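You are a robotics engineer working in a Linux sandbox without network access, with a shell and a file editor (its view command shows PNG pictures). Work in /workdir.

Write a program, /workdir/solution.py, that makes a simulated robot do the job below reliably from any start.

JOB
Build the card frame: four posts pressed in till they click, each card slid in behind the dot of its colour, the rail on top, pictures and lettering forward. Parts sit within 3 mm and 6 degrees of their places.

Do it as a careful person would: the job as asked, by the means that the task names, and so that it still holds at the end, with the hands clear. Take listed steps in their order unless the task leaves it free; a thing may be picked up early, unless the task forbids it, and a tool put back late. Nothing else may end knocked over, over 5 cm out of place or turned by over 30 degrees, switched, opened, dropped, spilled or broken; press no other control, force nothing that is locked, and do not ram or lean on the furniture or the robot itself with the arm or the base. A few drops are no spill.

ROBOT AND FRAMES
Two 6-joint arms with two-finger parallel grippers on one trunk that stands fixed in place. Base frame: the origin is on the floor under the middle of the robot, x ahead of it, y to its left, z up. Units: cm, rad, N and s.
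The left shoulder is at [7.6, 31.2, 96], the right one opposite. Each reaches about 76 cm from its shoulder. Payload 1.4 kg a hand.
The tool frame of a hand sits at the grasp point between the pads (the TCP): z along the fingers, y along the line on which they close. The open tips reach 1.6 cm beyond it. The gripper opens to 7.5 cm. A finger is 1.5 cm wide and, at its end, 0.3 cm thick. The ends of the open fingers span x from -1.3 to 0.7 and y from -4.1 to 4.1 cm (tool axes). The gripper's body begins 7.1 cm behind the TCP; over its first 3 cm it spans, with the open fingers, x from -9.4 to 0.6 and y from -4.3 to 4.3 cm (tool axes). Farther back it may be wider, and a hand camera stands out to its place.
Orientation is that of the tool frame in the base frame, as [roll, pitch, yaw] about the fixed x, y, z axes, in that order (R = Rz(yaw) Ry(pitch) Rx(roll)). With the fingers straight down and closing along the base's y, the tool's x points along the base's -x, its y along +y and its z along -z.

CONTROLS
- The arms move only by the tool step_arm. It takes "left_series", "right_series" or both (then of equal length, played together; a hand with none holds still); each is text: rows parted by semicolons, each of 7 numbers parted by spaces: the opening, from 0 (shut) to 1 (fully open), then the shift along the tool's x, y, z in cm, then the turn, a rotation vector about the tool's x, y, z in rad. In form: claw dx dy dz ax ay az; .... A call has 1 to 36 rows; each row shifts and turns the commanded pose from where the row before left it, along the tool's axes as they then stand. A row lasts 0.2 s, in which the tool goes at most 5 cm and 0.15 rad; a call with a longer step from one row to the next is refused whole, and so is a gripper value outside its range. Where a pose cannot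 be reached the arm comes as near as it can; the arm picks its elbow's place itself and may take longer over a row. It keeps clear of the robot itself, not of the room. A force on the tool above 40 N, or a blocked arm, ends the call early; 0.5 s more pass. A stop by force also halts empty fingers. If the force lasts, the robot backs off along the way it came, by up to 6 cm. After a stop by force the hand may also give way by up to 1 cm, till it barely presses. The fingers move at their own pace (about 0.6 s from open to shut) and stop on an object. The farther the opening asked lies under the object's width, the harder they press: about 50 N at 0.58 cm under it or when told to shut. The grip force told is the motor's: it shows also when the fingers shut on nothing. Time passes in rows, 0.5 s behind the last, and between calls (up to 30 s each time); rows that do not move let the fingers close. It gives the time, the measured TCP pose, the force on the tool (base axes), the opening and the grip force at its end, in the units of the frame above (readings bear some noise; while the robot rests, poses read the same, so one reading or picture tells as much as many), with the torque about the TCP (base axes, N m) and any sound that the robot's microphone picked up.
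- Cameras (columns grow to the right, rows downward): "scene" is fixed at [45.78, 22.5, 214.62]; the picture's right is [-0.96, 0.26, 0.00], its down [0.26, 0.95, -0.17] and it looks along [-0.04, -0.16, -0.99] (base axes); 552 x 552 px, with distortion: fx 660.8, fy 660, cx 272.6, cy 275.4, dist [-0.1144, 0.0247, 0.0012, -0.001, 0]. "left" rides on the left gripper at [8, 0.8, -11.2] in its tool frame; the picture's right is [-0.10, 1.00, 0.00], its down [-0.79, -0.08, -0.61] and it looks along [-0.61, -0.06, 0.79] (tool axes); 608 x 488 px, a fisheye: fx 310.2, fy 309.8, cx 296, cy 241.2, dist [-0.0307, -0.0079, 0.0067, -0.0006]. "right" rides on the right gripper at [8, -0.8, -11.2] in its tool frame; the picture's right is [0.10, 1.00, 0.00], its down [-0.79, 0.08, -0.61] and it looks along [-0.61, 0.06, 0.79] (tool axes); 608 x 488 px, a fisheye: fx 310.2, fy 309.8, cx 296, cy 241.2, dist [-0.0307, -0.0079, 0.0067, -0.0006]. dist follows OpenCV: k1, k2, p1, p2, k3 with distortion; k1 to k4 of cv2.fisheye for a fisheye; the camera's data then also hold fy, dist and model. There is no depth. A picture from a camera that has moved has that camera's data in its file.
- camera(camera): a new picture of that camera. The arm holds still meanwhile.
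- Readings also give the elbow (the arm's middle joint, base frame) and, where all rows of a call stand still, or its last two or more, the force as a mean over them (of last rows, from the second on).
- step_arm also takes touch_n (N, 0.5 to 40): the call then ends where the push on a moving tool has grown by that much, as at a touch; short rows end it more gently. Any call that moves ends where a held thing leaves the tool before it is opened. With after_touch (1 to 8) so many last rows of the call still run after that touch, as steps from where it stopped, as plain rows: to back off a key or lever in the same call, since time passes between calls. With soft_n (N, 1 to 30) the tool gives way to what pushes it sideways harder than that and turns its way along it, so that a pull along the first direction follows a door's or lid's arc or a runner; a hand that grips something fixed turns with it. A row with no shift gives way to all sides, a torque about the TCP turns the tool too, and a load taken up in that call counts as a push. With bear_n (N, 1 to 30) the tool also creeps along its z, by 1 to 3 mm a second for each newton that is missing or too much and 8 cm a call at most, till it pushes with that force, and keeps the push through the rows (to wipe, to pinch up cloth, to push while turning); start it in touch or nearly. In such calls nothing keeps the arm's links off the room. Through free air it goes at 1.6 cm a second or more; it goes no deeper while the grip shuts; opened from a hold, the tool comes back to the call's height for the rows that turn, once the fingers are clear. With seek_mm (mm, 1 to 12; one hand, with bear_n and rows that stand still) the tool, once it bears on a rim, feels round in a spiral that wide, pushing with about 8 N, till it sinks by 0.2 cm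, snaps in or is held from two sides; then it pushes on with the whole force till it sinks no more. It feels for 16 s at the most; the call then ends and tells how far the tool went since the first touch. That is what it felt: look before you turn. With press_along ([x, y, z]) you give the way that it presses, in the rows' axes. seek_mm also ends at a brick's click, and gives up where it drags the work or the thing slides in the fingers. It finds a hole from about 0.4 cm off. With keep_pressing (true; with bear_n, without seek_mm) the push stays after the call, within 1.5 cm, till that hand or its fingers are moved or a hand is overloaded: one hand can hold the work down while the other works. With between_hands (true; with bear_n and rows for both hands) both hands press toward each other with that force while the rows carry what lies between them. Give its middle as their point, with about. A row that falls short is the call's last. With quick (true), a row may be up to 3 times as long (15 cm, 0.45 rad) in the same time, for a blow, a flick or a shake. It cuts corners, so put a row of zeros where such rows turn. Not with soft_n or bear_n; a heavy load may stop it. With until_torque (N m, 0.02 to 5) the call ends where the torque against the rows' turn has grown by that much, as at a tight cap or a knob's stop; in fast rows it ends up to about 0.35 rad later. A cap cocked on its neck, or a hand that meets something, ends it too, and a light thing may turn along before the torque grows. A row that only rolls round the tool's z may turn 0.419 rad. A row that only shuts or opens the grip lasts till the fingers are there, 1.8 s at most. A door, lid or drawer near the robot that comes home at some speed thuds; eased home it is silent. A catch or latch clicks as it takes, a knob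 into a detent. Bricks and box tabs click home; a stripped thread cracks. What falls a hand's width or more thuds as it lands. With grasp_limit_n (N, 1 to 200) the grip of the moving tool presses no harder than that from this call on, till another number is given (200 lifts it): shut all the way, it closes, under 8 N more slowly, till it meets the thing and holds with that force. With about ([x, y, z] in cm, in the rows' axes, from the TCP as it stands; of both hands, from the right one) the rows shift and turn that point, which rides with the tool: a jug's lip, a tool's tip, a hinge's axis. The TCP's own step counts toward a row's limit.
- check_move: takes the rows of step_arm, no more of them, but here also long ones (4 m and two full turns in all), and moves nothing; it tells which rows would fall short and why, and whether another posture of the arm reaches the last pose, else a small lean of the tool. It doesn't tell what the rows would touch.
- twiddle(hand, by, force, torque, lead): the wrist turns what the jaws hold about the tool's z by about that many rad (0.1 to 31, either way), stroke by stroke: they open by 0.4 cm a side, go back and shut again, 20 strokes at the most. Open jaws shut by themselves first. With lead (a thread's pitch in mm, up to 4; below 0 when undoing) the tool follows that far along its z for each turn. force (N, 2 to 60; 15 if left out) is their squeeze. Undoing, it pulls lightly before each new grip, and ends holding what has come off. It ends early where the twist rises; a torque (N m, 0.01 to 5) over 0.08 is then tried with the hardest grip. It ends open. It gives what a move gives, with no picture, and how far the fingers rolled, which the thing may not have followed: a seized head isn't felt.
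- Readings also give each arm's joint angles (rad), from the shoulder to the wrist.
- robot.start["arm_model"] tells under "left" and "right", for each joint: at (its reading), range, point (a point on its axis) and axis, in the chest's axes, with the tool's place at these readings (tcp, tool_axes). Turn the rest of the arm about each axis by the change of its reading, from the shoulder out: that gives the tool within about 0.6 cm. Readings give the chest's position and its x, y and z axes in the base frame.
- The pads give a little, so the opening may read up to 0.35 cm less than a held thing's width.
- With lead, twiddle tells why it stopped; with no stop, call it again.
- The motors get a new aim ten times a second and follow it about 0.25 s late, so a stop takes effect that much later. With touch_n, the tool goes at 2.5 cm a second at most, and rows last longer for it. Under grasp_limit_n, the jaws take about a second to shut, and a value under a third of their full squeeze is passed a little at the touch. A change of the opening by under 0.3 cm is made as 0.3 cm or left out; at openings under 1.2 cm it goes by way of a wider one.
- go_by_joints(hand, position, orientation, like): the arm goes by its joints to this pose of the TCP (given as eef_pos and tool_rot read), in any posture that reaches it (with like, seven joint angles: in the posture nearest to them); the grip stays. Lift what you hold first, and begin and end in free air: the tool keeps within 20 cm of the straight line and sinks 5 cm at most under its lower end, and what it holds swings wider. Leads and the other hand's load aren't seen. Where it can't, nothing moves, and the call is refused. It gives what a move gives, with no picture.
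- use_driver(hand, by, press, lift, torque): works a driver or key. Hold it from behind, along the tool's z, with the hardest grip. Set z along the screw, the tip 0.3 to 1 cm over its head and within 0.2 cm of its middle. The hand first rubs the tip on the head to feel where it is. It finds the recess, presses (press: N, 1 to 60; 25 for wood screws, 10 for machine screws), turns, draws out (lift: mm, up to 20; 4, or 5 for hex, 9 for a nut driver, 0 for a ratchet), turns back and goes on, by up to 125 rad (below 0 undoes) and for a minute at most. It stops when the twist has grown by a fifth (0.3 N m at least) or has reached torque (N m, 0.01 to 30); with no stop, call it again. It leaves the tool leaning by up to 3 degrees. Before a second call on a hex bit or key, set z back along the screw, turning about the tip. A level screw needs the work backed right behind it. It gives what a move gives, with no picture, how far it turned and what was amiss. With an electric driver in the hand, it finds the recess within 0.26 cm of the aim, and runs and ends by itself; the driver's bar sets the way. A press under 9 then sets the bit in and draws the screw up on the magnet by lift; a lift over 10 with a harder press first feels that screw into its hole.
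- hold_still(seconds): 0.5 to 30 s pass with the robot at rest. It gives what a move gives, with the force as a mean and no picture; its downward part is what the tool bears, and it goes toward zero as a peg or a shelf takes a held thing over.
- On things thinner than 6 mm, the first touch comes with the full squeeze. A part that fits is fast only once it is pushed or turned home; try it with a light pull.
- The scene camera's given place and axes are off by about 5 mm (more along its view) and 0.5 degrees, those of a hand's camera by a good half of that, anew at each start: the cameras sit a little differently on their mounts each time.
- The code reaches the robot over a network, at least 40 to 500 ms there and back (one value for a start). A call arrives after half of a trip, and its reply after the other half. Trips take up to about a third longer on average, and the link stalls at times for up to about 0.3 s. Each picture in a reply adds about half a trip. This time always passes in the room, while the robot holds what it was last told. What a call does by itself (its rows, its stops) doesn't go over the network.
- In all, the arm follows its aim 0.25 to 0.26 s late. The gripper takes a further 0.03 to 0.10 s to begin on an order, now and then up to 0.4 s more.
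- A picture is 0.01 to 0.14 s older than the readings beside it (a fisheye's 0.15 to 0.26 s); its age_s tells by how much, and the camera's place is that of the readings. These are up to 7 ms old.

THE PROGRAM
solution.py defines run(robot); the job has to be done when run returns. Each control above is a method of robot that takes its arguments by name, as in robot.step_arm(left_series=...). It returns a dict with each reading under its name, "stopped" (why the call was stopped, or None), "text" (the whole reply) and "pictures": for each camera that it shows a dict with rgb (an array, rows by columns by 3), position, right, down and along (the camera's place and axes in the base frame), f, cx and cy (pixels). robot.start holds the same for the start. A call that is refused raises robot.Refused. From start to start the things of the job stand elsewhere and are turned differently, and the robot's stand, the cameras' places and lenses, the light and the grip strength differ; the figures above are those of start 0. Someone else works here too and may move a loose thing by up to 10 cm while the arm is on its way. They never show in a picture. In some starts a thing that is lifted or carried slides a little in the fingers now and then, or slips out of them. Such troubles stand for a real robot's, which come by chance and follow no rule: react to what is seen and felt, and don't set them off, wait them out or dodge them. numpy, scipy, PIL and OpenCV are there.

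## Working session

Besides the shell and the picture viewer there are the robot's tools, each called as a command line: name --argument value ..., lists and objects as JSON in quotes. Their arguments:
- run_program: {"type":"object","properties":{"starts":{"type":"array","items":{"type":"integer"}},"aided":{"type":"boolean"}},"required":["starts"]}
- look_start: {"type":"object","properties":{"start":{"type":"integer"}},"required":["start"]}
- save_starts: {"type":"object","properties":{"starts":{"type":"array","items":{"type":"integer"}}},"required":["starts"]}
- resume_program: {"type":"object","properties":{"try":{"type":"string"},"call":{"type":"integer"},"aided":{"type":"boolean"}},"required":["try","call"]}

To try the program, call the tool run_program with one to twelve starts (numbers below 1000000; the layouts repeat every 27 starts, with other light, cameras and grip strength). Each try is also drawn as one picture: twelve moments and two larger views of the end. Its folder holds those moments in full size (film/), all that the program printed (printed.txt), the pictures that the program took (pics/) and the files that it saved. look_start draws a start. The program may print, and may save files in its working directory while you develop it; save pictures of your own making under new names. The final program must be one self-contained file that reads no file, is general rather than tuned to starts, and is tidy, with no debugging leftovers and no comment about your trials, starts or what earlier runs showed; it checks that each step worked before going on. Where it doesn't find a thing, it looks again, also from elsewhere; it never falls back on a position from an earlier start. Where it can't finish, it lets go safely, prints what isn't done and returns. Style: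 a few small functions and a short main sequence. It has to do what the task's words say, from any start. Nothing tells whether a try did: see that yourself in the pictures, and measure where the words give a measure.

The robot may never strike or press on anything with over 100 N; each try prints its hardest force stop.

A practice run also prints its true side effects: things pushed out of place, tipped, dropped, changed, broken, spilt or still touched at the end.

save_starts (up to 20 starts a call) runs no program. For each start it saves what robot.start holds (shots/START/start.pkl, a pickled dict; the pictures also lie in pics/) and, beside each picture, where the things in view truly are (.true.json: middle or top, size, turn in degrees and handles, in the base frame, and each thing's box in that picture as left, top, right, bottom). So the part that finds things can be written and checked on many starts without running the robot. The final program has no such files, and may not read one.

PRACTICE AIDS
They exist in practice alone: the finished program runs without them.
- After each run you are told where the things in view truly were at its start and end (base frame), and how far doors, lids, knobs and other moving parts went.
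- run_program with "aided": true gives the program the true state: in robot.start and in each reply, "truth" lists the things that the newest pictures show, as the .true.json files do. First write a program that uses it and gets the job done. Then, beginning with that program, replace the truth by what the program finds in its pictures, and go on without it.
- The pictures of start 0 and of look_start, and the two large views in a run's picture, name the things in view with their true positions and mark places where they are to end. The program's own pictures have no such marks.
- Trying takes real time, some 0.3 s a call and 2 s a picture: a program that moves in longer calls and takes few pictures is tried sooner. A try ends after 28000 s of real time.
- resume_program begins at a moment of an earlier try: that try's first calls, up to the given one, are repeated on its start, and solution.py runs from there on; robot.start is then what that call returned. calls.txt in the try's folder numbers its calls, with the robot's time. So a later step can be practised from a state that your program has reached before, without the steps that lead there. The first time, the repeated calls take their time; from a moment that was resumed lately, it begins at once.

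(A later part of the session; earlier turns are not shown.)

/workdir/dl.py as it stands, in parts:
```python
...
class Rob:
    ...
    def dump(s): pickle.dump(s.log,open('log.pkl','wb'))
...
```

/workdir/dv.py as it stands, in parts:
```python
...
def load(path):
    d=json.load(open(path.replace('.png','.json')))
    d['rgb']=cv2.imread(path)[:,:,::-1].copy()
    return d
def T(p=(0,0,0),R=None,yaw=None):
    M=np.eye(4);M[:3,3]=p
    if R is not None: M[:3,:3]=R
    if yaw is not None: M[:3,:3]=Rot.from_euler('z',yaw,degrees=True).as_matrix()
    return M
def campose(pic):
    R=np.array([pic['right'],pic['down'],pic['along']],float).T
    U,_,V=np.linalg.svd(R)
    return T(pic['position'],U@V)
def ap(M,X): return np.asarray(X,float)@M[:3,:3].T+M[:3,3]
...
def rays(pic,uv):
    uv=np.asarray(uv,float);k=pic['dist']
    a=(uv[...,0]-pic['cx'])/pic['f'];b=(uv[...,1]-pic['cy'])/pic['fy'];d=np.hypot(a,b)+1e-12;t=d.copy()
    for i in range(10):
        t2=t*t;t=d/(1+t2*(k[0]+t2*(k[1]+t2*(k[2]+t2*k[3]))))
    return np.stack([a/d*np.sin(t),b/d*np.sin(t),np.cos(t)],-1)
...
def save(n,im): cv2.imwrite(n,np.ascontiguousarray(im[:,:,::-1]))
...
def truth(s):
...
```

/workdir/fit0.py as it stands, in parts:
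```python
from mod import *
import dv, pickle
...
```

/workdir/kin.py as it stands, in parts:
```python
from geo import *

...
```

View /workdir/v/a.png

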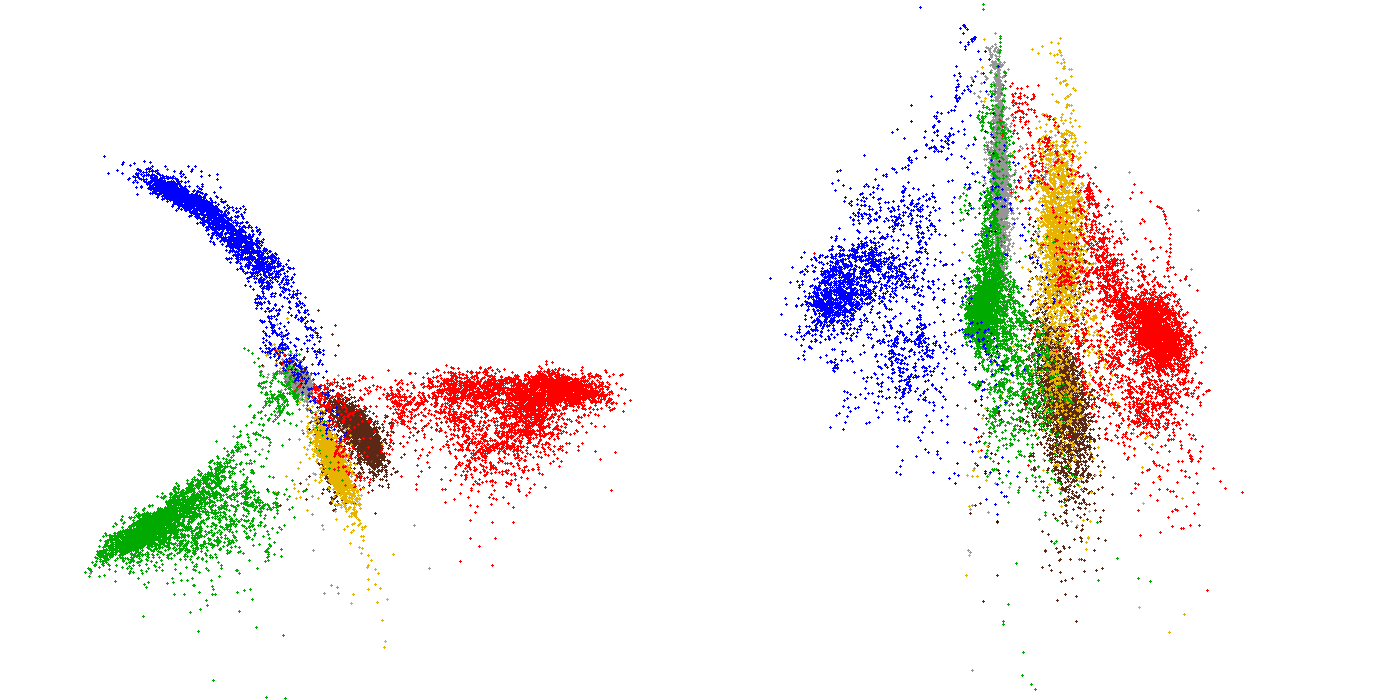

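```bash
cd /workdir && cp geo.py geo0.py && cp mod.py mod0.py && sed -i 's/from geo import/from geo0 import/' mod0.py && sed -i 's/from mod import/from mod0 import/' fit0.py && cat > geo.py <<'E'
import itertools

import cv2
import numpy as np
from scipy.spatial import ConvexHull
from scipy.spatial.transform import Rotation

# ---------------------------------------------------------------- poses (cm, degrees)


def pose(at=(0, 0, 0), turn=(0, 0, 0)):
    """A 4x4 pose from a position and a rotation vector."""
    m = np.eye(4)
    m[:3, :3] = cv2.Rodrigues(np.radians(np.array(turn, float)))[0]
    m[:3, 3] = at
    return m


def vector(m):
    """Position and rotation vector of a pose, in one array."""
    return np.r_[m[:3, 3], Rotation.from_matrix(m[:3, :3]).as_rotvec(degrees=True)]


def moved(m, points):
    return np.asarray(points, float) @ m[:3, :3].T + m[:3, 3]


def unit(v):
    return v / (norm(v)[..., None] + 1e-12)


def norm(v):
    return np.linalg.norm(v, axis=-1)


def dot(a, b):
    return (a * b).sum(-1)


inverse = np.linalg.inv

# ---------------------------------------------------------------- shapes

DARK, WOOD, RED, GREEN, BLUE, BRASS, PAINT, GREY, HOLE, ANY = range(10)


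class Solid:
    """A convex piece: its face planes, and points on its edges with the normals of the faces that meet there."""

    def __init__(self, corners, stuff, edged=True):
        self.corners, self.stuff = np.array(corners, float), stuff
        self.planes = np.unique(ConvexHull(self.corners).equations.round(5) + 0.0, axis=0)
        on = abs(self.corners @ self.planes[:, :3].T + self.planes[:, 3]) < 1e-3
        edges = []
        for i, j in itertools.combinations(range(len(self.planes)) if edged else (), 2):
            ends = self.corners[on[:, i] & on[:, j]]
            if len(ends) == 2:
                count = int(7 * norm(ends[1] - ends[0]) ** 0.6)
                edges += [[p, self.planes[i, :3], self.planes[j, :3]] for p in np.linspace(*ends, count + 2)[1:-1]]
        self.edges = np.array(edges).reshape(-1, 3, 3)


def box(x, y, z, stuff, edged=True):
    return Solid(list(itertools.product(*[s if np.ndim(s) else (-s, s) for s in (x, y, z)])), stuff, edged)


class Mark:
    """A flat mark that faces up: points on its rim, each with the face's normal and the way out of the mark."""

    def __init__(self, at, size, stuff):
        self.at, self.stuff = np.array(at, float), stuff
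        if np.ndim(size):
            ways = [(np.array(w), np.array(w)[[1, 0, 2]]) for w in ((1, 0, 0), (-1, 0, 0), (0, 1, 0), (0, -1, 0))]
            rim = [((out + s * along) * (*size, 0), out) for out, along in ways for s in (-0.5, 0, 0.5)]
        else:
            ways = [np.array([np.cos(a), np.sin(a), 0]) for a in np.arange(20) * np.pi / 10]
            rim = [(size * out, out) for out in ways]
        self.edges = np.array([[self.at + p, (0, 0, 1), out] for p, out in rim], float)


class Thing:
    """A rigid thing in a tree of things. `slack` tells how far its pose may be off, along and about its own axes."""

    def __init__(self, name, parent, local, slack, solids=(), marks=()):
        self.name, self.parent, self.local = name, parent, local
        self.slack, self.solids, self.marks = slack, list(solids), list(marks)

    @property
    def world(self):
        return self.local if self.parent is None else self.parent.world @ self.local

    @world.setter
    def world(self, m):
        self.local = m if self.parent is None else inverse(self.parent.world) @ m

    def line(self):
        """This thing and all that carry it."""
        return [self] + (self.parent.line() if self.parent else [])

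    def attach(self, parent, slack):
        world = self.world
        self.parent, self.slack = parent, slack
        self.world = world
E
cat > mod.py <<'E'
from geo import *

TABLE = 75.0
SOCKETS, BAYS = (-12.6, -4.2, 4.2, 12.6), (-8.4, 0.0, 8.4)
POST_SEATS = [(x, y, 2.2) for y in (-5, 5) for x in (-2.8, 2.8)]
CARD_SEATS = [(1.2, -6, 1.0), (-1.2, 0, 1.0), (1.2, 6, 1.0)]
DECK, POST_HEIGHT, TENON, PIN, CARD_HEIGHT = 2.2, 10.4, 1.1, 1.2, 10.2

FIXED = (0, 0, 0, 0, 0, 0)
ON_TABLE = (0.2, 0.2, 0, 0, 0, 0.7)
SEATED = (0.02, 0.02, 0.02, 0.3, 0.3, 0.5)


def make_base():
    marks = [Mark((x, -2.2, DECK), 0.8, PAINT) for x in BAYS] + [Mark((x, 0, DECK), (0.45, 0.65), HOLE) for x in SOCKETS]
    return Thing("base", None, np.eye(4), ON_TABLE, [box(15, 3.5, (0, DECK), DARK)], marks)


def make_rail():
    marks = [Mark((x, 0, 1.7), 0.35, HOLE) for x in SOCKETS]
    return Thing("rail", None, np.eye(4), ON_TABLE, [box(15, 1.2, (0, 1.7), DARK)], marks)


def make_post(holder, seat):
    section = [(0.42, 0), (1, 0), (1, POST_HEIGHT), (0.68, POST_HEIGHT), (0.42, POST_HEIGHT - 0.8)]
    cheeks = [Solid([(x, side * y, z) for x in (-0.85, 0.85) for y, z in section], WOOD) for side in (-1, 1)]
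    pin = box(0.25, 0.25, (POST_HEIGHT, POST_HEIGHT + PIN), BRASS, False)
    rest = [box(0.4, 0.42, (0, POST_HEIGHT), WOOD, False), box(0.4, 0.6, (-TENON, 0), WOOD), pin]
    return Thing("post", holder, pose(seat), SEATED, cheeks + rest)


def make_card(holder, seat):
    return Thing("card", holder, pose(seat), SEATED, [box(3.7, 0.35, (0, CARD_HEIGHT), PAINT)])


def make_holder(name, plate, seats, collar):
    """A plate (half length, half width, height) with a collar of that measure round each seat."""
    collars = [box((x - collar[0], x + collar[0]), (y - collar[1], y + collar[1]), (plate[2], collar[2]), WOOD)
               for x, y, _ in seats]
    return Thing(name, None, np.eye(4), ON_TABLE, [box(*plate[:2], (0, plate[2]), WOOD)] + collars)


def make_finger(hand, side):
    tip = [(x, y, 1.6) for x in (0.65, -0.35) for y in (0, 0.3)]
    knee = [(x, y, -1.1) for x in (0.65, -2.8) for y in (0, 0.75)]
    root = [(x, y, -6.2) for x in (0.65, -8) for y in (0.45, 3)]
    return Thing("finger", hand, np.eye(4), FIXED, [Solid(np.array(tip + knee) * (1, side, 1), GREY),
                                                    Solid(np.array(knee + root) * (1, side, 1), GREY, False)])


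def make_hand():
    body = [box((-9.4, 0.7), 4.3, (-8, -6.2), GREY, False), box((-9.4, 1), 5.5, (-14, -8), GREY, False)]
    return Thing("hand", None, np.eye(4), (0.6, 0.6, 0.6, 2, 2, 2), body)
E
cat > see.py <<'E'
from mod import *

# ---------------------------------------------------------------- pictures

HUES = {DARK: (-35, 13, 0.1), WOOD: (-62, 12, 0.1), RED: (-5, 14, 0.3), GREEN: (-138, 28, 0.15),
        BLUE: (120, 28, 0.15), BRASS: (-70, 14, 0.4)}    # hue, its spread, least saturation


def camera_pose(picture):
    m = pose(picture["position"])
    m[:3, :3] = Rotation.from_matrix(np.array([picture[k] for k in ("right", "down", "along")]).T).as_matrix()
    return m


class View:
    """A picture, balanced so that the bare table is grey, with the thing that stands for its camera."""

    def __init__(self, picture, camera):
        self.data, self.camera, self.f = picture, camera, picture["f"]
        self.rgb = np.asarray(picture["rgb"])[:, :, :3].astype(np.float32)
        spots = moved(inverse(camera.world), np.mgrid[36:60, -45:45, TABLE:TABLE + 1].reshape(3, -1).T)
        seen = self.read(spots[None, self.shows(spots)])[0] if self.shows(spots).sum() > 100 else self.rgb.reshape(-1, 3)
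        seen = seen[seen.max(1) < 250]
        self.rgb /= np.median(seen[seen[:, 2] >= np.percentile(seen[:, 2], 60)], axis=0)

    def pixels(self, points):
        x, y, z = np.moveaxis(points, -1, 0)
        k = self.data["dist"]
        if self.data["model"] == "fisheye":
            r = np.hypot(x, y) + 1e-9
            t = np.minimum(np.arctan2(r, z), 1.3)
            s = t * np.polyval([k[3], k[2], k[1], k[0], 1], t * t) / r
            u, v = x * s, y * s
        else:
            x, y = x / z, y / z
            r2 = np.minimum(x * x + y * y, 1)
            s = np.polyval([k[4], k[1], k[0], 1], r2)
            u = x * s + 2 * k[2] * x * y + k[3] * (r2 + 2 * x * x)
            v = y * s + 2 * k[3] * x * y + k[2] * (r2 + 2 * y * y)
        return np.stack([self.f * u + self.data["cx"], self.data["fy"] * v + self.data["cy"]], -1)

    def shows(self, points):
        uv = self.pixels(points)
        inside = (uv > 5).all(-1) & (uv < np.array(self.rgb.shape[1::-1]) - 6).all(-1)
        return inside & (unit(points)[..., 2] > 0.55)

    def read(self, points):
        """The colours at a grid of points (rows x columns x 3, in the camera's frame)."""
        return cv2.remap(self.rgb, self.pixels(points).astype(np.float32), None, cv2.INTER_CUBIC,
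                         borderMode=cv2.BORDER_REPLICATE)


def likeness(colours):
    """How well each colour fits each kind of stuff, from 0 to 1; the stuff is the last axis."""
    r, g, b = np.moveaxis(np.log(np.maximum(colours, 0) + 0.03), -1, 0)
    hue, saturation = np.degrees(np.arctan2(b - g, r - g)), np.hypot(b - g, r - g)
    out = [np.exp(-0.5 * (((hue - h + 180) % 360 - 180) / spread) ** 2) * np.clip(saturation / least - 0.7, 0, 1)
           for h, spread, least in HUES.values()]
    grey = np.clip(-2 * g - 0.8, 0, 1) * np.clip(2 - 5 * saturation, 0, 1)
    return np.stack(out + [np.max(out[RED:BLUE + 1], 0), grey, np.clip(-2 * g - 1.6, 0, 1), 0 * g], -1)


def cast(solids, rays):
    """Distance to, and index of, the first of these (solid, pose) that each ray from the origin meets."""
    depth, first = np.full(len(rays), np.inf), np.full(len(rays), -1)
    for i, (solid, m) in enumerate(solids):
        normals = solid.planes[:, :3] @ m[:3, :3].T
        slope = normals @ rays.T + 1e-12
        t = (normals @ m[:3, 3] - solid.planes[:, 3])[:, None] / slope
        near = np.where(slope < 0, t, 0).max(0)
        hit = (near < np.where(slope > 0, t, np.inf).min(0)) & (near < depth)
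        depth[hit], first[hit] = near[hit], i
    return depth, first


class Outline:
    """The edges of the things as a view should show them, and where it does show edges like them."""

    def __init__(self, view, things, reach, only=None):
        eye = inverse(view.camera.world)
        rows, solids = [np.zeros((0, 12))], []
        for n, thing in enumerate(things):
            m = eye @ thing.world
            solids += [(s, m) for s in thing.solids]
            for piece in thing.solids + thing.marks if only is None or only in thing.line() else ():
                p, a, b = moved(m, piece.edges[:, 0]), *np.moveaxis(piece.edges[:, 1:] @ m[:3, :3].T, 1, 0)
                ray, along, mark = unit(p), unit(np.cross(a, b)), isinstance(piece, Mark)
                keep = dot(a, ray) < -0.3 if mark else np.minimum(dot(a, ray), dot(b, ray)) < 0
                out = unit(np.cross(along, ray))
                out *= np.sign(dot(out, b if mark else a + b))[:, None]
                keep &= abs(dot(along, ray)) < 0.97
                sharp = 2 * mark + (dot(a, b) < 0.5) * (not mark)
                rows.append(np.c_[p, out, piece.edges[:, 0], np.tile([n, piece.stuff], (len(p), 1)), sharp][keep])
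        rows = np.vstack(rows)
        rows = rows[view.shows(rows[:, :3])]
        rows = rows[cast(solids, unit(rows[:, :3]))[0] > norm(rows[:, :3]) - 0.08]
        ray, out, far, stuff = unit(rows[:, :3]), rows[:, 3:6], norm(rows[:, :3]), rows[:, 10].astype(int)
        stuffs = np.array([s.stuff for s, _ in solids] + [ANY])
        inner = stuffs[cast(solids, unit(ray - 2 / view.f * out))[1]]
        beyond, outer = cast(solids, unit(ray + 2 / view.f * out))
        outer, mark = stuffs[outer], rows[:, 11] == 2
        keep = (beyond > far - 0.7) & (mark | (inner == stuff)) & ((outer != stuff) | (rows[:, 11] == 1))
        self.point, self.out, self.local = rows[keep, :3], out[keep], rows[keep, 6:9]
        self.thing, self.stuff, self.behind = rows[keep, 9].astype(int), stuff[keep], outer[keep]
        self.things, self.view = things, view
        self.offset, self.weight = self.search(reach) if keep.any() else np.zeros((2, 0, 3))

    def search(self, reach):
        """For each edge point the three likeliest edges across it: their offsets (pixels) and weights."""
        s = np.arange(-reach - 2.5, reach + 2.6, 0.5)
        ray, n = unit(self.point), np.arange(len(self.point))[:, None]
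        across = ray[:, None] + s[:, None] * self.out[:, None] / self.view.f
        colours = sum(self.view.read(across + k * np.cross(ray, self.out)[:, None] / self.view.f) for k in (-1, 0, 1)) / 3
        slope = norm(colours[:, 4:] - colours[:, :-4])[:, 2:-2]
        before, at, after = slope[:, :-2], slope[:, 1:-1], slope[:, 2:]
        inside, outside = colours[:, 1:-9], colours[:, 9:-1]
        contrast = np.clip(at / (norm(inside) + norm(outside) + 0.2) * 16 - 0.2, 0, 1)
        weight = contrast * ((at > before) & (at >= after))
        best = np.argsort(-weight, axis=1)[:, :min(8, reach)]
        before, at, after, weight = before[n, best], at[n, best], after[n, best], weight[n, best]
        own, other = likeness(inside[n, best]), likeness(outside[n, best])
        stuff, behind, k = self.stuff[:, None], self.behind[:, None], np.arange(best.shape[1])
        fits = np.where(behind == ANY, 1 - 0.9 * other[n, k, stuff], 0.2 + 0.8 * np.sqrt(other[n, k, behind]))
        weight = weight * (0.03 + np.sqrt(own[n, k, stuff])) * np.where(behind == stuff, 0.4, 1) * fits
        offset = s[5:-5][best] + 0.25 * (after - before) / np.maximum(2 * at - before - after, 1e-9)
        best = np.argsort(-weight, axis=1)[:, :3]
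        return offset[n, best], weight[n, best]

    def slopes(self, node):
        """How many pixels each edge point moves across its edge as the node shifts or turns."""
        m = inverse(self.view.camera.world) @ node.world
        out = self.out * (self.view.f / norm(self.point))[:, None]
        share = np.array([node in t.line() for t in self.things], float)[self.thing] - (node in self.view.camera.line())
        return share[:, None] * np.c_[out @ m[:3, :3], np.radians(np.cross(self.point - m[:3, 3], out) @ m[:3, :3])]

    def agreement(self, *things):
        """Which share of these things' silhouettes the picture bears out, and of how many points."""
        mine = np.isin(self.thing, [self.things.index(t) for t in things]) & (self.stuff != self.behind)
        found = (np.minimum(2.5 * self.weight, 1) * np.exp(-self.offset ** 2 / 3))[mine].max(1, initial=0)
        return found.sum() / max(len(found), 1), len(found)


def solve(slopes, offset, weight, prior, start, blurs):
    """Move from start to the parameters (in units of their slack) that best lay the edges on the picture's."""
    x = start
    for blur in blurs:
        pull = weight * np.exp(-0.5 * ((offset - (slopes @ x)[:, None]) / blur) ** 2)
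        total = pull.sum(1) + 0.15
        pull = pull / total[:, None] / (4 * blur ** 2)
        x = np.linalg.solve(slopes.T @ (slopes * pull.sum(1)[:, None]) + np.eye(len(x)),
                            slopes.T @ (pull * offset).sum(1) - prior)
    return np.log(total).sum() / 4 - 0.5 * ((x + prior) ** 2).sum(), x


def fit(views, things, free, reaches, starts=1, only=None):
    """Adjust the poses of the free things, each within its slack, till the model's edges lie on the pictures'."""
    first, slack = [t.local for t in free], np.concatenate([t.slack for t in free])
    chance = np.random.default_rng(0)
    for reach in reaches:
        lines = [Outline(view, things, reach, only) for view in views]
        slopes = np.vstack([np.hstack([o.slopes(t) for t in free]) for o in lines]) * slack
        offset, weight = np.vstack([o.offset for o in lines]), np.vstack([o.weight for o in lines])
        prior = np.concatenate([vector(inverse(m) @ t.local) for m, t in zip(first, free)])
        prior = np.divide(prior, slack, out=0 * prior, where=slack > 0)
        finest = max(reach / 10, 0.6)
        tries = [(0 * prior, np.geomspace(blur, finest, 10)) for blur in (reach / 2, finest)]
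        tries += [(chance.normal(size=len(prior)), np.geomspace(reach / 4, finest, 8)) for _ in range(starts - 1)]
        x = max((solve(slopes, offset, weight, prior, *t) for t in tries), key=lambda result: result[0])[1]
        for thing, step in zip(free, (x * slack).reshape(-1, 6)):
            thing.local = thing.local @ pose(step[:3], step[3:])
        starts = 1
E
cat > dd.py <<'E'
"""vision development helpers"""
from see import *
import dv,pickle
np.set_printoptions(precision=2,suppress=True,linewidth=200)
def scene(t):
    b=t['frame base'][0];r=t['frame rail'][0];c=t['card holder'][0]
    P=lambda c,y:pose((c[0],c[1],75),(0,0,y))
    B=make_base();B.local=P(b['centre'],b['yaw']);R=make_rail();R.local=P(r['centre'],r['yaw'])
    C=make_holder('card holder',(5.8,7.8,1),CARD_SEATS,(4.3,1,2.6));C.local=P(c['centre'],c['yaw'])
    H=make_holder('post holder',(5,7.5,.8),POST_SEATS,(1.35,1.55,2.2));H.local=P(np.mean([p['centre'] for p in t['grooved post']],0),t['grooved post'][0]['yaw'])
    return [B,R,H,C]+[make_post(H,s) for s in POST_SEATS]+[make_card(C,s) for s in CARD_SEATS]
def setup(p):
    h=p['cam'];r=p['r']
    if h=='scene':
        cam=Thing('cam',None,camera_pose(p),(.5,.5,.8,.5,.5,.5));return View(p,cam),[],cam
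    M=dv.T(r[h+'_eef_pos'],Rotation.from_euler('xyz',r[h+'_tool_rot']).as_matrix())
    H=make_hand();H.local=M;F=[make_finger(H,s) for s in(-1,1)]
    for f,s in zip(F,(-1,1)): f.local=pose((0,s*r[h+'_grip_width']/2,0))
    cam=Thing('cam',H,inverse(M)@camera_pose(p),(.3,.3,.3,.3,.3,.3))
    return View(p,cam),[H]+F,H
def best(o):
    k=(o.weight*np.exp(-o.offset**2/8)).argmax(1);n=np.arange(len(k));return o.offset[n,k],o.weight[n,k]
def draw(o,k=2):
    view=o.view;im=cv2.resize(np.ascontiguousarray(np.asarray(view.data['rgb'])[:,:,:3]),None,fx=k,fy=k,interpolation=cv2.INTER_CUBIC)
    uv=(view.pixels(o.point)+.5)*k-.5
    for p,d,w in zip(uv,*best(o)):
        cv2.circle(im,(int(p[0]*16),int(p[1]*16)),14,(0,0,255) if w<.12 else (0,255,0) if abs(d)<.8 else (255,0,0),-1,shift=4)
    return im
E
cat > t15.py <<'E'
from dd import *
import time
D=[]
P=[]
for s in range(27):
  st=pickle.load(open(f'shots/{s}/start.pkl','rb'))
  for c in ('left','right'): P.append((s,dict(st['pictures'][c],cam=c,r=st)))
P+=[(1,e['pic']) for e in pickle.load(open('runs/005_start1/log.pkl','rb')) if 'pic' in e and e['pic']['cam']!='scene']
P+=[(1,e['pic']) for e in pickle.load(open('runs/006_start1/log.pkl','rb')) if 'pic' in e][:4]
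ims=[];t0=time.time()
for s,p in P:
    things=scene(dv.truth(s));v,H,top=setup(p);T=things+H
    c0=v.camera.local
    fit([v],T,[v.camera],(12,4,3),only=top);mount=vector(inverse(c0)@v.camera.local)
    fit([v],T,[top],(36,16,6),starts=8);fit([v],T,[top]+things[:4],(4,3))
    o=Outline(v,T,3);ag=[o.agreement(*t) for t in (T[:1],T[1:2],T[2:3],T[3:4],T[4:8],T[8:11],H[1:])]
    print(s,p['cam'],' '.join('%.2f/%-3d'%a for a in ag),mount)
    if o.agreement(*things)[0]>.7:
        d,w=best(o);D+=[(T[t].name,tuple(l.round(3)),dd,ww,norm(pt),b!=st_,*(ou@(inverse(v.camera.world)@T[t].world)[:3,:3])) for t,l,dd,ww,pt,b,st_,ou in zip(o.thing,o.local,d,w,o.point,o.behind,o.stuff,o.out)]
    ims.append(draw(o))
print(time.time()-t0,len(P))
pickle.dump(D,open('res.pkl','wb'));pickle.dump(ims[-16:],open('ims.pkl','wb'))
E
python3 t15.py | awk 'NR%3==0' | cut -c1-150
```

```text
1 left 0.96/264 0.92/164 0.91/61  0.82/106 0.98/17  0.91/29  0.95/79  [ 0.21 -0.09  0.18  0.09 -0.01 -0.04]
2 right 0.94/218 0.89/226 0.89/161 0.81/94  0.81/192 0.89/118 0.89/79  [-0.01  0.05 -0.16  0.05 -0.01  0.11]
4 left 0.93/260 0.93/247 0.87/172 0.94/132 0.92/146 0.87/190 0.90/79  [-0.04  0.11 -0.24  0.05 -0.1   0.02]
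5 right 0.96/194 0.93/226 0.96/118 0.91/91  0.80/319 0.94/109 0.90/80  [ 0.14  0.03 -0.62  0.04  0.09  0.05]
7 left 0.92/209 0.96/133 0.91/150 0.00/0   0.83/220 0.00/0   0.93/79  [-0.04  0.18 -0.15  0.03 -0.05  0.1 ]
8 right 0.96/238 0.93/227 0.90/121 0.85/146 0.82/306 0.92/93  0.85/79  [-0.11  0.22  0.19 -0.01 -0.01 -0.02]
10 left 0.91/305 0.90/247 0.90/133 0.89/210 0.95/121 0.72/224 0.91/79  [-0.14 -0.09  0.5   0.09 -0.01  0.01]
11 right 0.95/202 0.94/227 0.93/128 0.81/142 0.86/338 0.80/135 0.49/79  [ 0.26 -0.24  0.27  0.1   0.06 -0.01]
13 left 0.96/208 0.83/158 0.94/116 0.97/60  0.93/238 0.97/4   0.96/79  [ 0.   -0.06  0.18  0.07  0.03  0.03]
14 right 0.97/272 0.95/205 0.86/54  0.91/56  0.00/0   0.97/51  0.93/79  [-0.19 -0.04  0.35  0.09 -0.01 -0.14]
16 left 0.91/177 0.92/221 0.87/43  0.81/173 0.98/8   0.73/89  0.93/79  [-0.21  0.1  -0.01  0.05 -0.04 -0.09]
17 right 0.96/247 0.93/227 0.85/165 0.84/142 0.89/142 0.89/160 0.89/79  [0.17 0.24 0.35 0.02 0.06 0.05]
19 left 0.95/237 0.94/215 0.96/37  0.85/94  0.93/17  0.86/37  0.96/79  [ 0.02 -0.03 -0.36  0.11  0.01 -0.01]
20 right 0.94/267 0.92/219 0.94/138 0.84/154 0.92/210 0.89/184 0.93/79  [-0.02  0.1   0.2   0.06 -0.04  0.01]
22 left 0.93/276 0.91/226 0.85/183 0.84/200 0.83/122 0.66/203 0.88/80  [ 0.12 -0.17 -0.13  0.12  0.02  0.11]
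23 right 0.92/142 0.91/199 0.89/127 0.82/139 0.71/317 0.87/88  0.90/80  [-0.15 -0.21 -0.15  0.08 -0.03  0.05]
25 left 0.93/194 0.88/198 0.93/59  0.96/59  0.87/75  0.92/11  0.95/79  [-0.03  0.13  0.61  0.04 -0.02  0.13]
26 right 0.94/204 0.92/223 0.91/147 0.92/74  0.93/239 0.94/102 0.94/80  [ 0.43  0.19 -0.44 -0.01  0.13  0.22]
1 left 0.91/248 0.93/13  0.85/141 0.00/0   0.93/222 0.00/0   0.94/79  [ 0.18 -0.08  0.18  0.12  0.08 -0.01]
1 left 0.95/194 0.82/202 0.00/0   0.68/161 0.00/0   0.59/258 0.93/79  [ 0.2  -0.1   0.18  0.03  0.08 -0.07]
1 left 0.96/242 0.64/156 0.00/0   0.84/146 0.00/0   0.49/49  0.93/79  [ 0.23 -0.1   0.19  0.07  0.03 -0.14]
1 left 0.98/280 0.97/130 0.95/99  0.93/27  0.93/128 0.00/0   0.95/79  [ 0.24 -0.1   0.18  0.1   0.   -0.03]
1 right 0.96/284 0.95/288 0.93/133 0.86/138 0.86/103 0.90/200 0.94/79  [-0.05 -0.25  0.47  0.15  0.02  0.03]
1 right 0.88/303 0.93/215 0.91/122 0.97/36  0.83/283 0.84/258 0.92/79  [-0.07 -0.21  0.47  0.16  0.04 -0.06]
1 right 0.95/169 0.97/127 0.92/133 0.00/0   0.92/180 0.00/0   0.96/79  [-0.05 -0.23  0.47  0.15  0.05 -0.04]
1 right 0.94/280 0.93/124 0.94/86  0.94/116 0.90/116 0.83/170 0.91/79  [-0.03 -0.22  0.48  0.16  0.   -0.02]
1 right 0.00/0   0.00/0   0.00/0   0.75/116 0.00/0   0.82/243 0.94/79  [-0.05 -0.27  0.51  0.13  0.03 -0.01]
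1 left 0.97/268 0.94/226 0.90/140 0.95/122 0.93/157 0.90/202 0.92/79  [ 0.27 -0.12  0.26  0.11  0.05 -0.03]
1 right 0.92/245 0.97/192 0.94/59  0.75/74  1.00/5   0.88/21  0.77/30  [-0.03 -0.32 -0.1   0.08 -0.02 -0.03]
1 left 0.97/259 0.59/288 0.88/130 0.85/192 0.91/252 0.74/252 0.91/79  [ 0.22 -0.13  0.19  0.03  0.08 -0.02]
37.35714936256409 92
```

```bash
cd /workdir && cat > t16.py <<'E'
from dd import *
import collections,sys
D=pickle.load(open('res.pkl','rb'))
T={t.name:t for t in scene(dv.truth(0))+[make_finger(None,1)]}
G=collections.defaultdict(list)
for name,l,d,w,far,sil,*out in D:
    if w<.15 or abs(d)>2.2: continue
    t=T[name];l=np.array(l);out=np.array(out)
    if name=='finger':
        s=-1 if l[1]<0 or (l[1]==0 and out[1]>0) else 1
        l[1]*=s;out[1]*=s;G[name,'y%d'%(l[1]>0),'x%d'%(l[0]>.6),round(l[2]*1.2)/1.2].append((d*far/310,*out));continue
    mk=[m for m in t.marks if norm(m.edges[:,0]-l).min()<2e-3]
    if mk: G[name,'mark',mk[0].stuff,(int(np.sign(round(l[0]-mk[0].at[0],1))) if abs(l[0]-mk[0].at[0])>.9*abs(mk[0].edges[:,0,0]-mk[0].at[0]).max() else 0),(int(np.sign(l[1]-mk[0].at[1])) if abs(l[1]-mk[0].at[1])>.9*abs(mk[0].edges[:,0,1]-mk[0].at[1]).max() else 0)].append((d*far/310,*out));continue
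    C=np.vstack([s.corners for s in t.solids])
    key=[round(float(l[i]),2) if abs(C[:,i]-l[i]).min()<1e-3 else None for i in range(3)]
    if sum(k is None for k in key)>1: continue
    if 'holder' in name and (l[2]>1.01 or (abs(l[1])<7.4 and abs(abs(l[0])-abs(C[0,0]))>.01)):
        S=np.array(POST_SEATS if name[0]=='p' else CARD_SEATS);c=S[norm(S[:,:2]-l[:2]).argmin()]
        key=[None if k is None else round(k-(c[i] if i<2 else 0),2) for i,k in enumerate(key)];name+=' collar'
    for i in (0,1):
        if key[i] is not None and key[i]<0: key[i]*=-1;out[i]*=-1
    G[(name,*key)].append((d*far/310,*out))
for k in sorted(G,key=str):
    a=np.array(G[k])
    if len(a)<60: continue
    A=a[:,1:];w=np.ones(len(a))
    for i in range(4):
        x=np.linalg.solve(A.T@(A*w[:,None])+.01*len(a)*np.eye(3),A.T@(w*a[:,0]));w=1/(1+((a[:,0]-A@x)/.05)**2)
    print(str(k).replace('None','-').replace("'",''),len(a),x,'%.2f'%np.std(a[:,0]-A@x))
E
python3 t16.py
```

```text
(base, mark, 6, -1, 0) 582 [-0.02 -0.02  0.05] 0.03
(base, mark, 6, 0, -1) 650 [-0.    0.01 -0.03] 0.06
(base, mark, 6, 0, 0) 1636 [-0.01 -0.02  0.03] 0.04
(base, mark, 6, 0, 1) 633 [-0.   -0.02  0.03] 0.03
(base, mark, 6, 1, 0) 622 [-0.   -0.01  0.03] 0.04
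(base, mark, 8, -1, 0) 742 [ 0.04  0.   -0.05] 0.06
(base, mark, 8, 0, -1) 787 [ 0.    0.02 -0.07] 0.09
(base, mark, 8, 0, 1) 831 [ 0.   -0.04 -0.08] 0.08
(base, mark, 8, 1, 0) 791 [-0.   -0.   -0.01] 0.06
(base, 15.0, 3.5, -) 1740 [ 0.01 -0.01 -0.  ] 0.05
(base, 15.0, -, 0.0) 823 [-0.02 -0.    0.05] 0.04
(base, 15.0, -, 2.2) 2904 [ 0.02  0.   -0.03] 0.05
(base, -, 3.5, 0.0) 3737 [ 0.   -0.03  0.09] 0.02
(base, -, 3.5, 2.2) 6611 [-0.    0.02 -0.07] 0.07
(card holder collar, -, np.float64(1.0), 1.0) 2651 [-0.   -0.04 -0.01] 0.11
(card holder collar, -, np.float64(1.0), 2.6) 3298 [-0.   -0.02 -0.02] 0.14
(card holder collar, np.float64(4.3), -, 1.0) 1370 [-0.  0. -0.] 0.11
(card holder collar, np.float64(4.3), -, 2.6) 1984 [ 0.01 -0.   -0.02] 0.14
(card holder collar, np.float64(4.3), np.float64(1.0), -) 3756 [ 0.03  0.   -0.  ] 0.09
(card holder, 5.8, 7.8, -) 1059 [-0.01 -0.02  0.  ] 0.08
(card holder, 5.8, -, 0.0) 2094 [ 0.01 -0.    0.07] 0.07
(card holder, 5.8, -, 1.0) 2808 [-0.02 -0.   -0.05] 0.07
(card holder, -, 7.8, 0.0) 1701 [0.   0.01 0.05] 0.06
(card holder, -, 7.8, 1.0) 2245 [-0.    0.02 -0.08] 0.15
(card, 3.7, 0.35, -) 7871 [-0.02 -0.03 -0.  ] 0.08
(card, 3.7, -, 10.2) 1128 [-0.02  0.    0.01] 0.08
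(card, -, 0.35, 10.2) 4854 [-0.   -0.02  0.  ] 0.11
(finger, y0, x0, -0.8333333333333334) 1244 [0.04 0.03 0.03] 0.04
(finger, y0, x0, 0.0) 683 [-0.01  0.    0.01] 0.02
(finger, y0, x0, 0.8333333333333334) 851 [-0.02 -0.01  0.02] 0.01
(finger, y0, x0, 1.6666666666666667) 1552 [-0.03 -0.01 -0.01] 0.01
(finger, y0, x1, -0.8333333333333334) 404 [0.03 0.04 0.  ] 0.02
(finger, y0, x1, 0.0) 566 [0.02 0.01 0.  ] 0.02
(finger, y0, x1, 0.8333333333333334) 513 [ 0.01 -0.    0.  ] 0.03
(finger, y0, x1, 1.6666666666666667) 155 [-0.09 -0.03  0.  ] 0.04
(finger, y1, x1, -0.8333333333333334) 646 [-0.01  0.01 -0.03] 0.03
(finger, y1, x1, 0.0) 683 [ 0.01 -0.01 -0.  ] 0.01
(finger, y1, x1, 0.8333333333333334) 692 [ 0.01 -0.02 -0.  ] 0.02
(finger, y1, x1, 1.6666666666666667) 679 [ 0.   -0.02  0.  ] 0.02
(post holder collar, -, np.float64(1.55), 0.8) 2361 [ 0.   -0.01  0.06] 0.11
(post holder collar, -, np.float64(1.55), 2.2) 3128 [ 0.    0.04 -0.06] 0.14
(post holder collar, np.float64(1.35), -, 0.8) 2252 [0.   0.   0.07] 0.13
(post holder collar, np.float64(1.35), -, 2.2) 3352 [ 0.01  0.   -0.03] 0.12
(post holder collar, np.float64(1.35), np.float64(1.55), -) 4267 [ 0.02  0.04 -0.  ] 0.12
(post holder, 5.0, 7.5, -) 965 [-0.06 -0.01  0.  ] 0.11
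(post holder, 5.0, -, 0.0) 2042 [-0.   -0.    0.02] 0.05
(post holder, 5.0, -, 0.8) 3154 [ 0.02 -0.    0.01] 0.11
(post holder, -, 7.5, 0.0) 1535 [-0.    0.    0.01] 0.07
(post holder, -, 7.5, 0.8) 2399 [-0.    0.02  0.  ] 0.12
(post, 0.4, -, 0.0) 530 [ 0.04 -0.   -0.07] 0.16
(post, 0.85, 0.42, -) 9787 [ 0.02 -0.03 -0.  ] 0.11
(post, 0.85, 1.0, -) 15930 [0. 0. 0.] 0.08
(post, 0.85, -, 0.0) 1867 [-0.   -0.   -0.03] 0.15
(post, 0.85, -, 10.4) 1721 [-0.01 -0.   -0.  ] 0.10
(post, -, 0.42, 0.0) 339 [ 0.    0.02 -0.06] 0.13
(post, -, 0.68, 10.4) 2342 [-0.   -0.07  0.03] 0.15
(post, -, 1.0, 0.0) 1750 [-0.   -0.02 -0.02] 0.12
(post, -, 1.0, 10.4) 2592 [-0.   -0.01 -0.01] 0.10
(rail, mark, 8, -1, 0) 838 [ 0.04 -0.    0.02] 0.04
(rail, mark, 8, 0, -1) 870 [-0.01  0.05  0.02] 0.03
(rail, mark, 8, 0, 0) 2293 [-0.01 -0.    0.02] 0.05
(rail, mark, 8, 0, 1) 875 [ 0.01 -0.06  0.02] 0.06
(rail, mark, 8, 1, 0) 856 [-0.05 -0.    0.03] 0.05
(rail, 15.0, 1.2, -) 1413 [ 0.01 -0.02 -0.  ] 0.05
(rail, 15.0, -, 0.0) 507 [ 0.01 -0.    0.02] 0.03
(rail, 15.0, -, 1.7) 1443 [ 0.03  0.   -0.03] 0.05
(rail, -, 1.2, 0.0) 3676 [-0.   -0.01  0.  ] 0.06
(rail, -, 1.2, 1.7) 6708 [ 0.    0.01 -0.03] 0.07
```

```bash
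cd /workdir && python3 - <<'E'
s=open('geo.py').read()
s=s.replace('''    def __init__(self, corners, stuff, edged=True):
        self.corners, self.stuff = np.array(corners, float), stuff''','''    def __init__(self, corners, stuff, edged=True, rounding=0.0):
        self.corners, self.stuff, self.rounding = np.array(corners, float), stuff, rounding''')
s=s.replace('''def box(x, y, z, stuff, edged=True):
    return Solid(list(itertools.product(*[s if np.ndim(s) else (-s, s) for s in (x, y, z)])), stuff, edged)''','''def box(x, y, z, stuff, **options):
    return Solid(list(itertools.product(*[s if np.ndim(s) else (-s, s) for s in (x, y, z)])), stuff, **options)''')
s=s.replace("self.at, self.stuff = np.array(at, float), stuff","self.at, self.stuff, self.rounding = np.array(at, float), stuff, 0.0")
open('geo.py','w').write(s)
s=open('mod.py').read()
s=s.replace(", False)",", edged=False)").replace("(0, DECK), DARK)","(0, DECK), DARK, rounding=0.17)").replace("(0, 1.7), DARK)","(0, 1.7), DARK, rounding=0.05)").replace("(0, CARD_HEIGHT), PAINT)","(0, CARD_HEIGHT), PAINT, rounding=0.06)").replace("(0, plate[2]), WOOD)]","(0, plate[2]), WOOD, rounding=0.1)]")
s=s.replace("(x, -2.2, DECK), 0.8","(x, -2.2, DECK + 0.03), 0.8").replace("(0.45, 0.65)","(0.43, 0.62)").replace("0.35, HOLE","0.3, HOLE")
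open('mod.py','w').write(s)
s=open('see.py').read()
s=s.replace('''                keep &= abs(dot(along, ray)) < 0.97
''','''                keep &= abs(dot(along, ray)) < 0.97
                p = p - out * piece.rounding * np.maximum(dot(a + b, out) - 1, 0)[:, None]
''').replace("> norm(rows[:, :3]) - 0.08]","> norm(rows[:, :3]) - 0.12]")
open('see.py','w').write(s)
E
python3 t15.py | tail -1; python3 t16.py | grep -E "^\((base|rail|card,)"
cat > t17.py <<'E'
from dd import *
ims=[]
for n,k in ((6,0),(7,0),(8,0),(9,0),(10,0),(11,0),(12,0),(13,0),(17,1),(18,1),(19,1),(20,1),(21,1),(22,1),(23,1),(24,1),(25,1)):
    p,TT,M,q,w,cl=pickle.load(open('runs/010_start2/%02d.pkl'%n,'rb'))
    things=scene(dv.truth(2));order=[0,1,2,3,4,6,5,7,8,9,10]
    for i,(nm,m) in zip(order,TT): things[i].world=m
    H=make_hand();H.local=M;F=[make_finger(H,s) for s in(-1,1)]
    for f,s in zip(F,(-1,1)): f.local=pose((0,s*w/2,0))
    if n==6:
        st=pickle.load(open('shots/2/start.pkl','rb'));v,HH,top=setup(dict(st['pictures']['left'],cam='left',r=st));c0=v.camera.local
        fit([v],HH,[v.camera],(12,4,3));mount=v.camera.local;print(vector(inverse(c0)@mount))
    cam=Thing('cam',H,cl,FIXED);P=things[4+k];P.attach(cam,(.05,.3,.3,3,.3,.3));W=cam.world;cam.local=mount;H.local=W@inverse(mount);P.attach(H,P.slack)
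    v=View(p,cam);T=things+[H]+F
    fit([v],T,[P],(16,6),starts=10,only=P);fit([v],T,[H,P,things[0]],(4,3,3))
    o=Outline(v,T,3);print(n,'in hand',vector(inverse(P.local)),'rel',vector(inverse(things[0].world)@P.world),'%.2f %d'%o.agreement(P))
    if n in(9,13,23): ims.append(draw(o,4)[350:1500,900:1500])
dv.save('v/a.png',np.hstack(ims))
E
python3 t17.py
```

```text
36.24481749534607 92
(base, mark, 6, -1, 0) 601 [-0.01 -0.01  0.01] 0.03
(base, mark, 6, 0, -1) 654 [-0.    0.02 -0.05] 0.06
(base, mark, 6, 0, 0) 1658 [-0.01 -0.    0.  ] 0.03
(base, mark, 6, 0, 1) 639 [-0.   -0.01  0.01] 0.03
(base, mark, 6, 1, 0) 628 [-0. -0. -0.] 0.03
(base, mark, 8, -1, 0) 744 [ 0.03  0.   -0.05] 0.06
(base, mark, 8, 0, -1) 788 [ 0.   -0.01 -0.06] 0.09
(base, mark, 8, 0, 1) 830 [ 0.   -0.02 -0.07] 0.07
(base, mark, 8, 1, 0) 794 [ 0.02 -0.   -0.02] 0.05
(base, 15.0, 3.5, -) 912 [ 0.01  0.01 -0.  ] 0.06
(base, 15.0, -, 0.0) 392 [-0.   -0.    0.04] 0.03
(base, 15.0, -, 2.2) 2423 [ 0.01 -0.    0.02] 0.04
(base, -, 3.5, 0.0) 1561 [-0.   -0.01  0.05] 0.02
(base, -, 3.5, 2.2) 6373 [-0.    0.04 -0.  ] 0.06
(card, 3.7, 0.35, -) 7812 [-0.02 -0.02 -0.  ] 0.08
(card, 3.7, -, 10.2) 1130 [-0.02  0.   -0.  ] 0.08
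(card, -, 0.35, 10.2) 4857 [-0.   -0.01  0.01] 0.11
(rail, mark, 8, -1, 0) 837 [-0. -0.  0.] 0.04
(rail, mark, 8, 0, -1) 874 [-0.01  0.01  0.01] 0.03
(rail, mark, 8, 0, 0) 2294 [-0.   -0.    0.01] 0.04
(rail, mark, 8, 0, 1) 880 [ 0.01 -0.01  0.02] 0.06
(rail, mark, 8, 1, 0) 860 [-0.   -0.    0.02] 0.04
(rail, 15.0, 1.2, -) 1387 [ 0.   -0.01 -0.  ] 0.05
(rail, 15.0, -, 0.0) 507 [ 0.   -0.    0.01] 0.03
(rail, 15.0, -, 1.7) 1434 [ 0.01  0.   -0.02] 0.05
(rail, -, 1.2, 0.0) 3660 [-0.   -0.01 -0.01] 0.07
(rail, -, 1.2, 1.7) 6716 [ 0.    0.01 -0.01] 0.07
[ 0.18  0.04  0.43  0.06  0.04 -0.06]
6 in hand [   0.01   -0.93    9.07 -119.51  118.14   15.66] rel [-29.83  -7.49   2.26  -0.62   0.79 -15.18] 0.77 3
7 in hand [   0.01   -0.99    9.1  -120.14  118.65   15.04] rel [-29.7   -7.16   4.88   0.63   0.68 -15.36] 0.33 3
8 in hand [  -0.02   -0.93    9.07 -119.11  117.31   16.23] rel [-12.56  -0.3    5.11  -1.56   1.03  -0.24] 0.93 124
9 in hand [  -0.01   -0.89    9.04 -119.96  118.63   14.67] rel [-12.56   0.01   3.73   0.44   0.59  -0.26] 0.92 121
10 in hand [  -0.02   -0.91    9.05 -119.88  118.52   14.76] rel [-12.59   0.11   3.81   0.38   0.58  -0.16] 0.93 121
11 in hand [  -0.02   -0.9     9.04 -119.86  118.59   14.73] rel [-12.67   0.06   3.73   0.29   0.53  -0.03] 0.92 121
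12 in hand [  -0.     -0.88    9.03 -119.75  118.81   14.97] rel [-12.62  -0.07   2.33  -0.11   0.31   0.09] 0.94 114
13 in hand [  -0.     -0.9     9.03 -119.65  118.9    15.52] rel [-12.61  -0.03   2.18  -0.46   0.07   0.16] 0.95 114
17 in hand [   0.12   -0.5     9.06 -116.67  116.06   20.68] rel [-24.45  -8.94   2.38  -1.26   0.08 -15.6 ] 0.96 39
18 in hand [   0.02   -0.32    8.67 -118.75  118.08   17.03] rel [-24.4   -8.75   2.75   3.03   0.12 -15.42] 0.70 27
19 in hand [   0.02   -0.3     8.7  -117.51  117.02   19.08] rel [-24.51  -9.12   5.17   1.33   0.41 -15.67] 0.82 33
20 in hand [   0.02   -0.43    8.86 -116.33  115.68   20.87] rel [-4.28 -0.72  5.59 -0.4   1.52  0.15] 0.90 141
21 in hand [   0.01   -0.42    8.85 -116.42  115.87   20.59] rel [-4.28 -0.96  3.47 -1.52  0.26 -0.07] 0.91 141
22 in hand [   0.01   -0.46    8.87 -116.49  115.78   20.8 ] rel [-4.32 -0.44  3.77 -0.55  0.66 -0.25] 0.94 141
23 in hand [   0.01   -0.43    8.86 -116.42  115.66   20.94] rel [-4.19 -0.76  3.66 -1.05  0.82 -0.6 ] 0.93 141
24 in hand [   0.01   -0.44    8.86 -116.43  115.62   20.98] rel [-4.11 -0.63  3.3  -0.69  0.54 -0.66] 0.93 141
25 in hand [   0.01   -0.46    8.87 -116.45  115.62   21.18] rel [-4.12 -0.59  3.27 -0.54  0.2  -0.28] 0.94 141
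```

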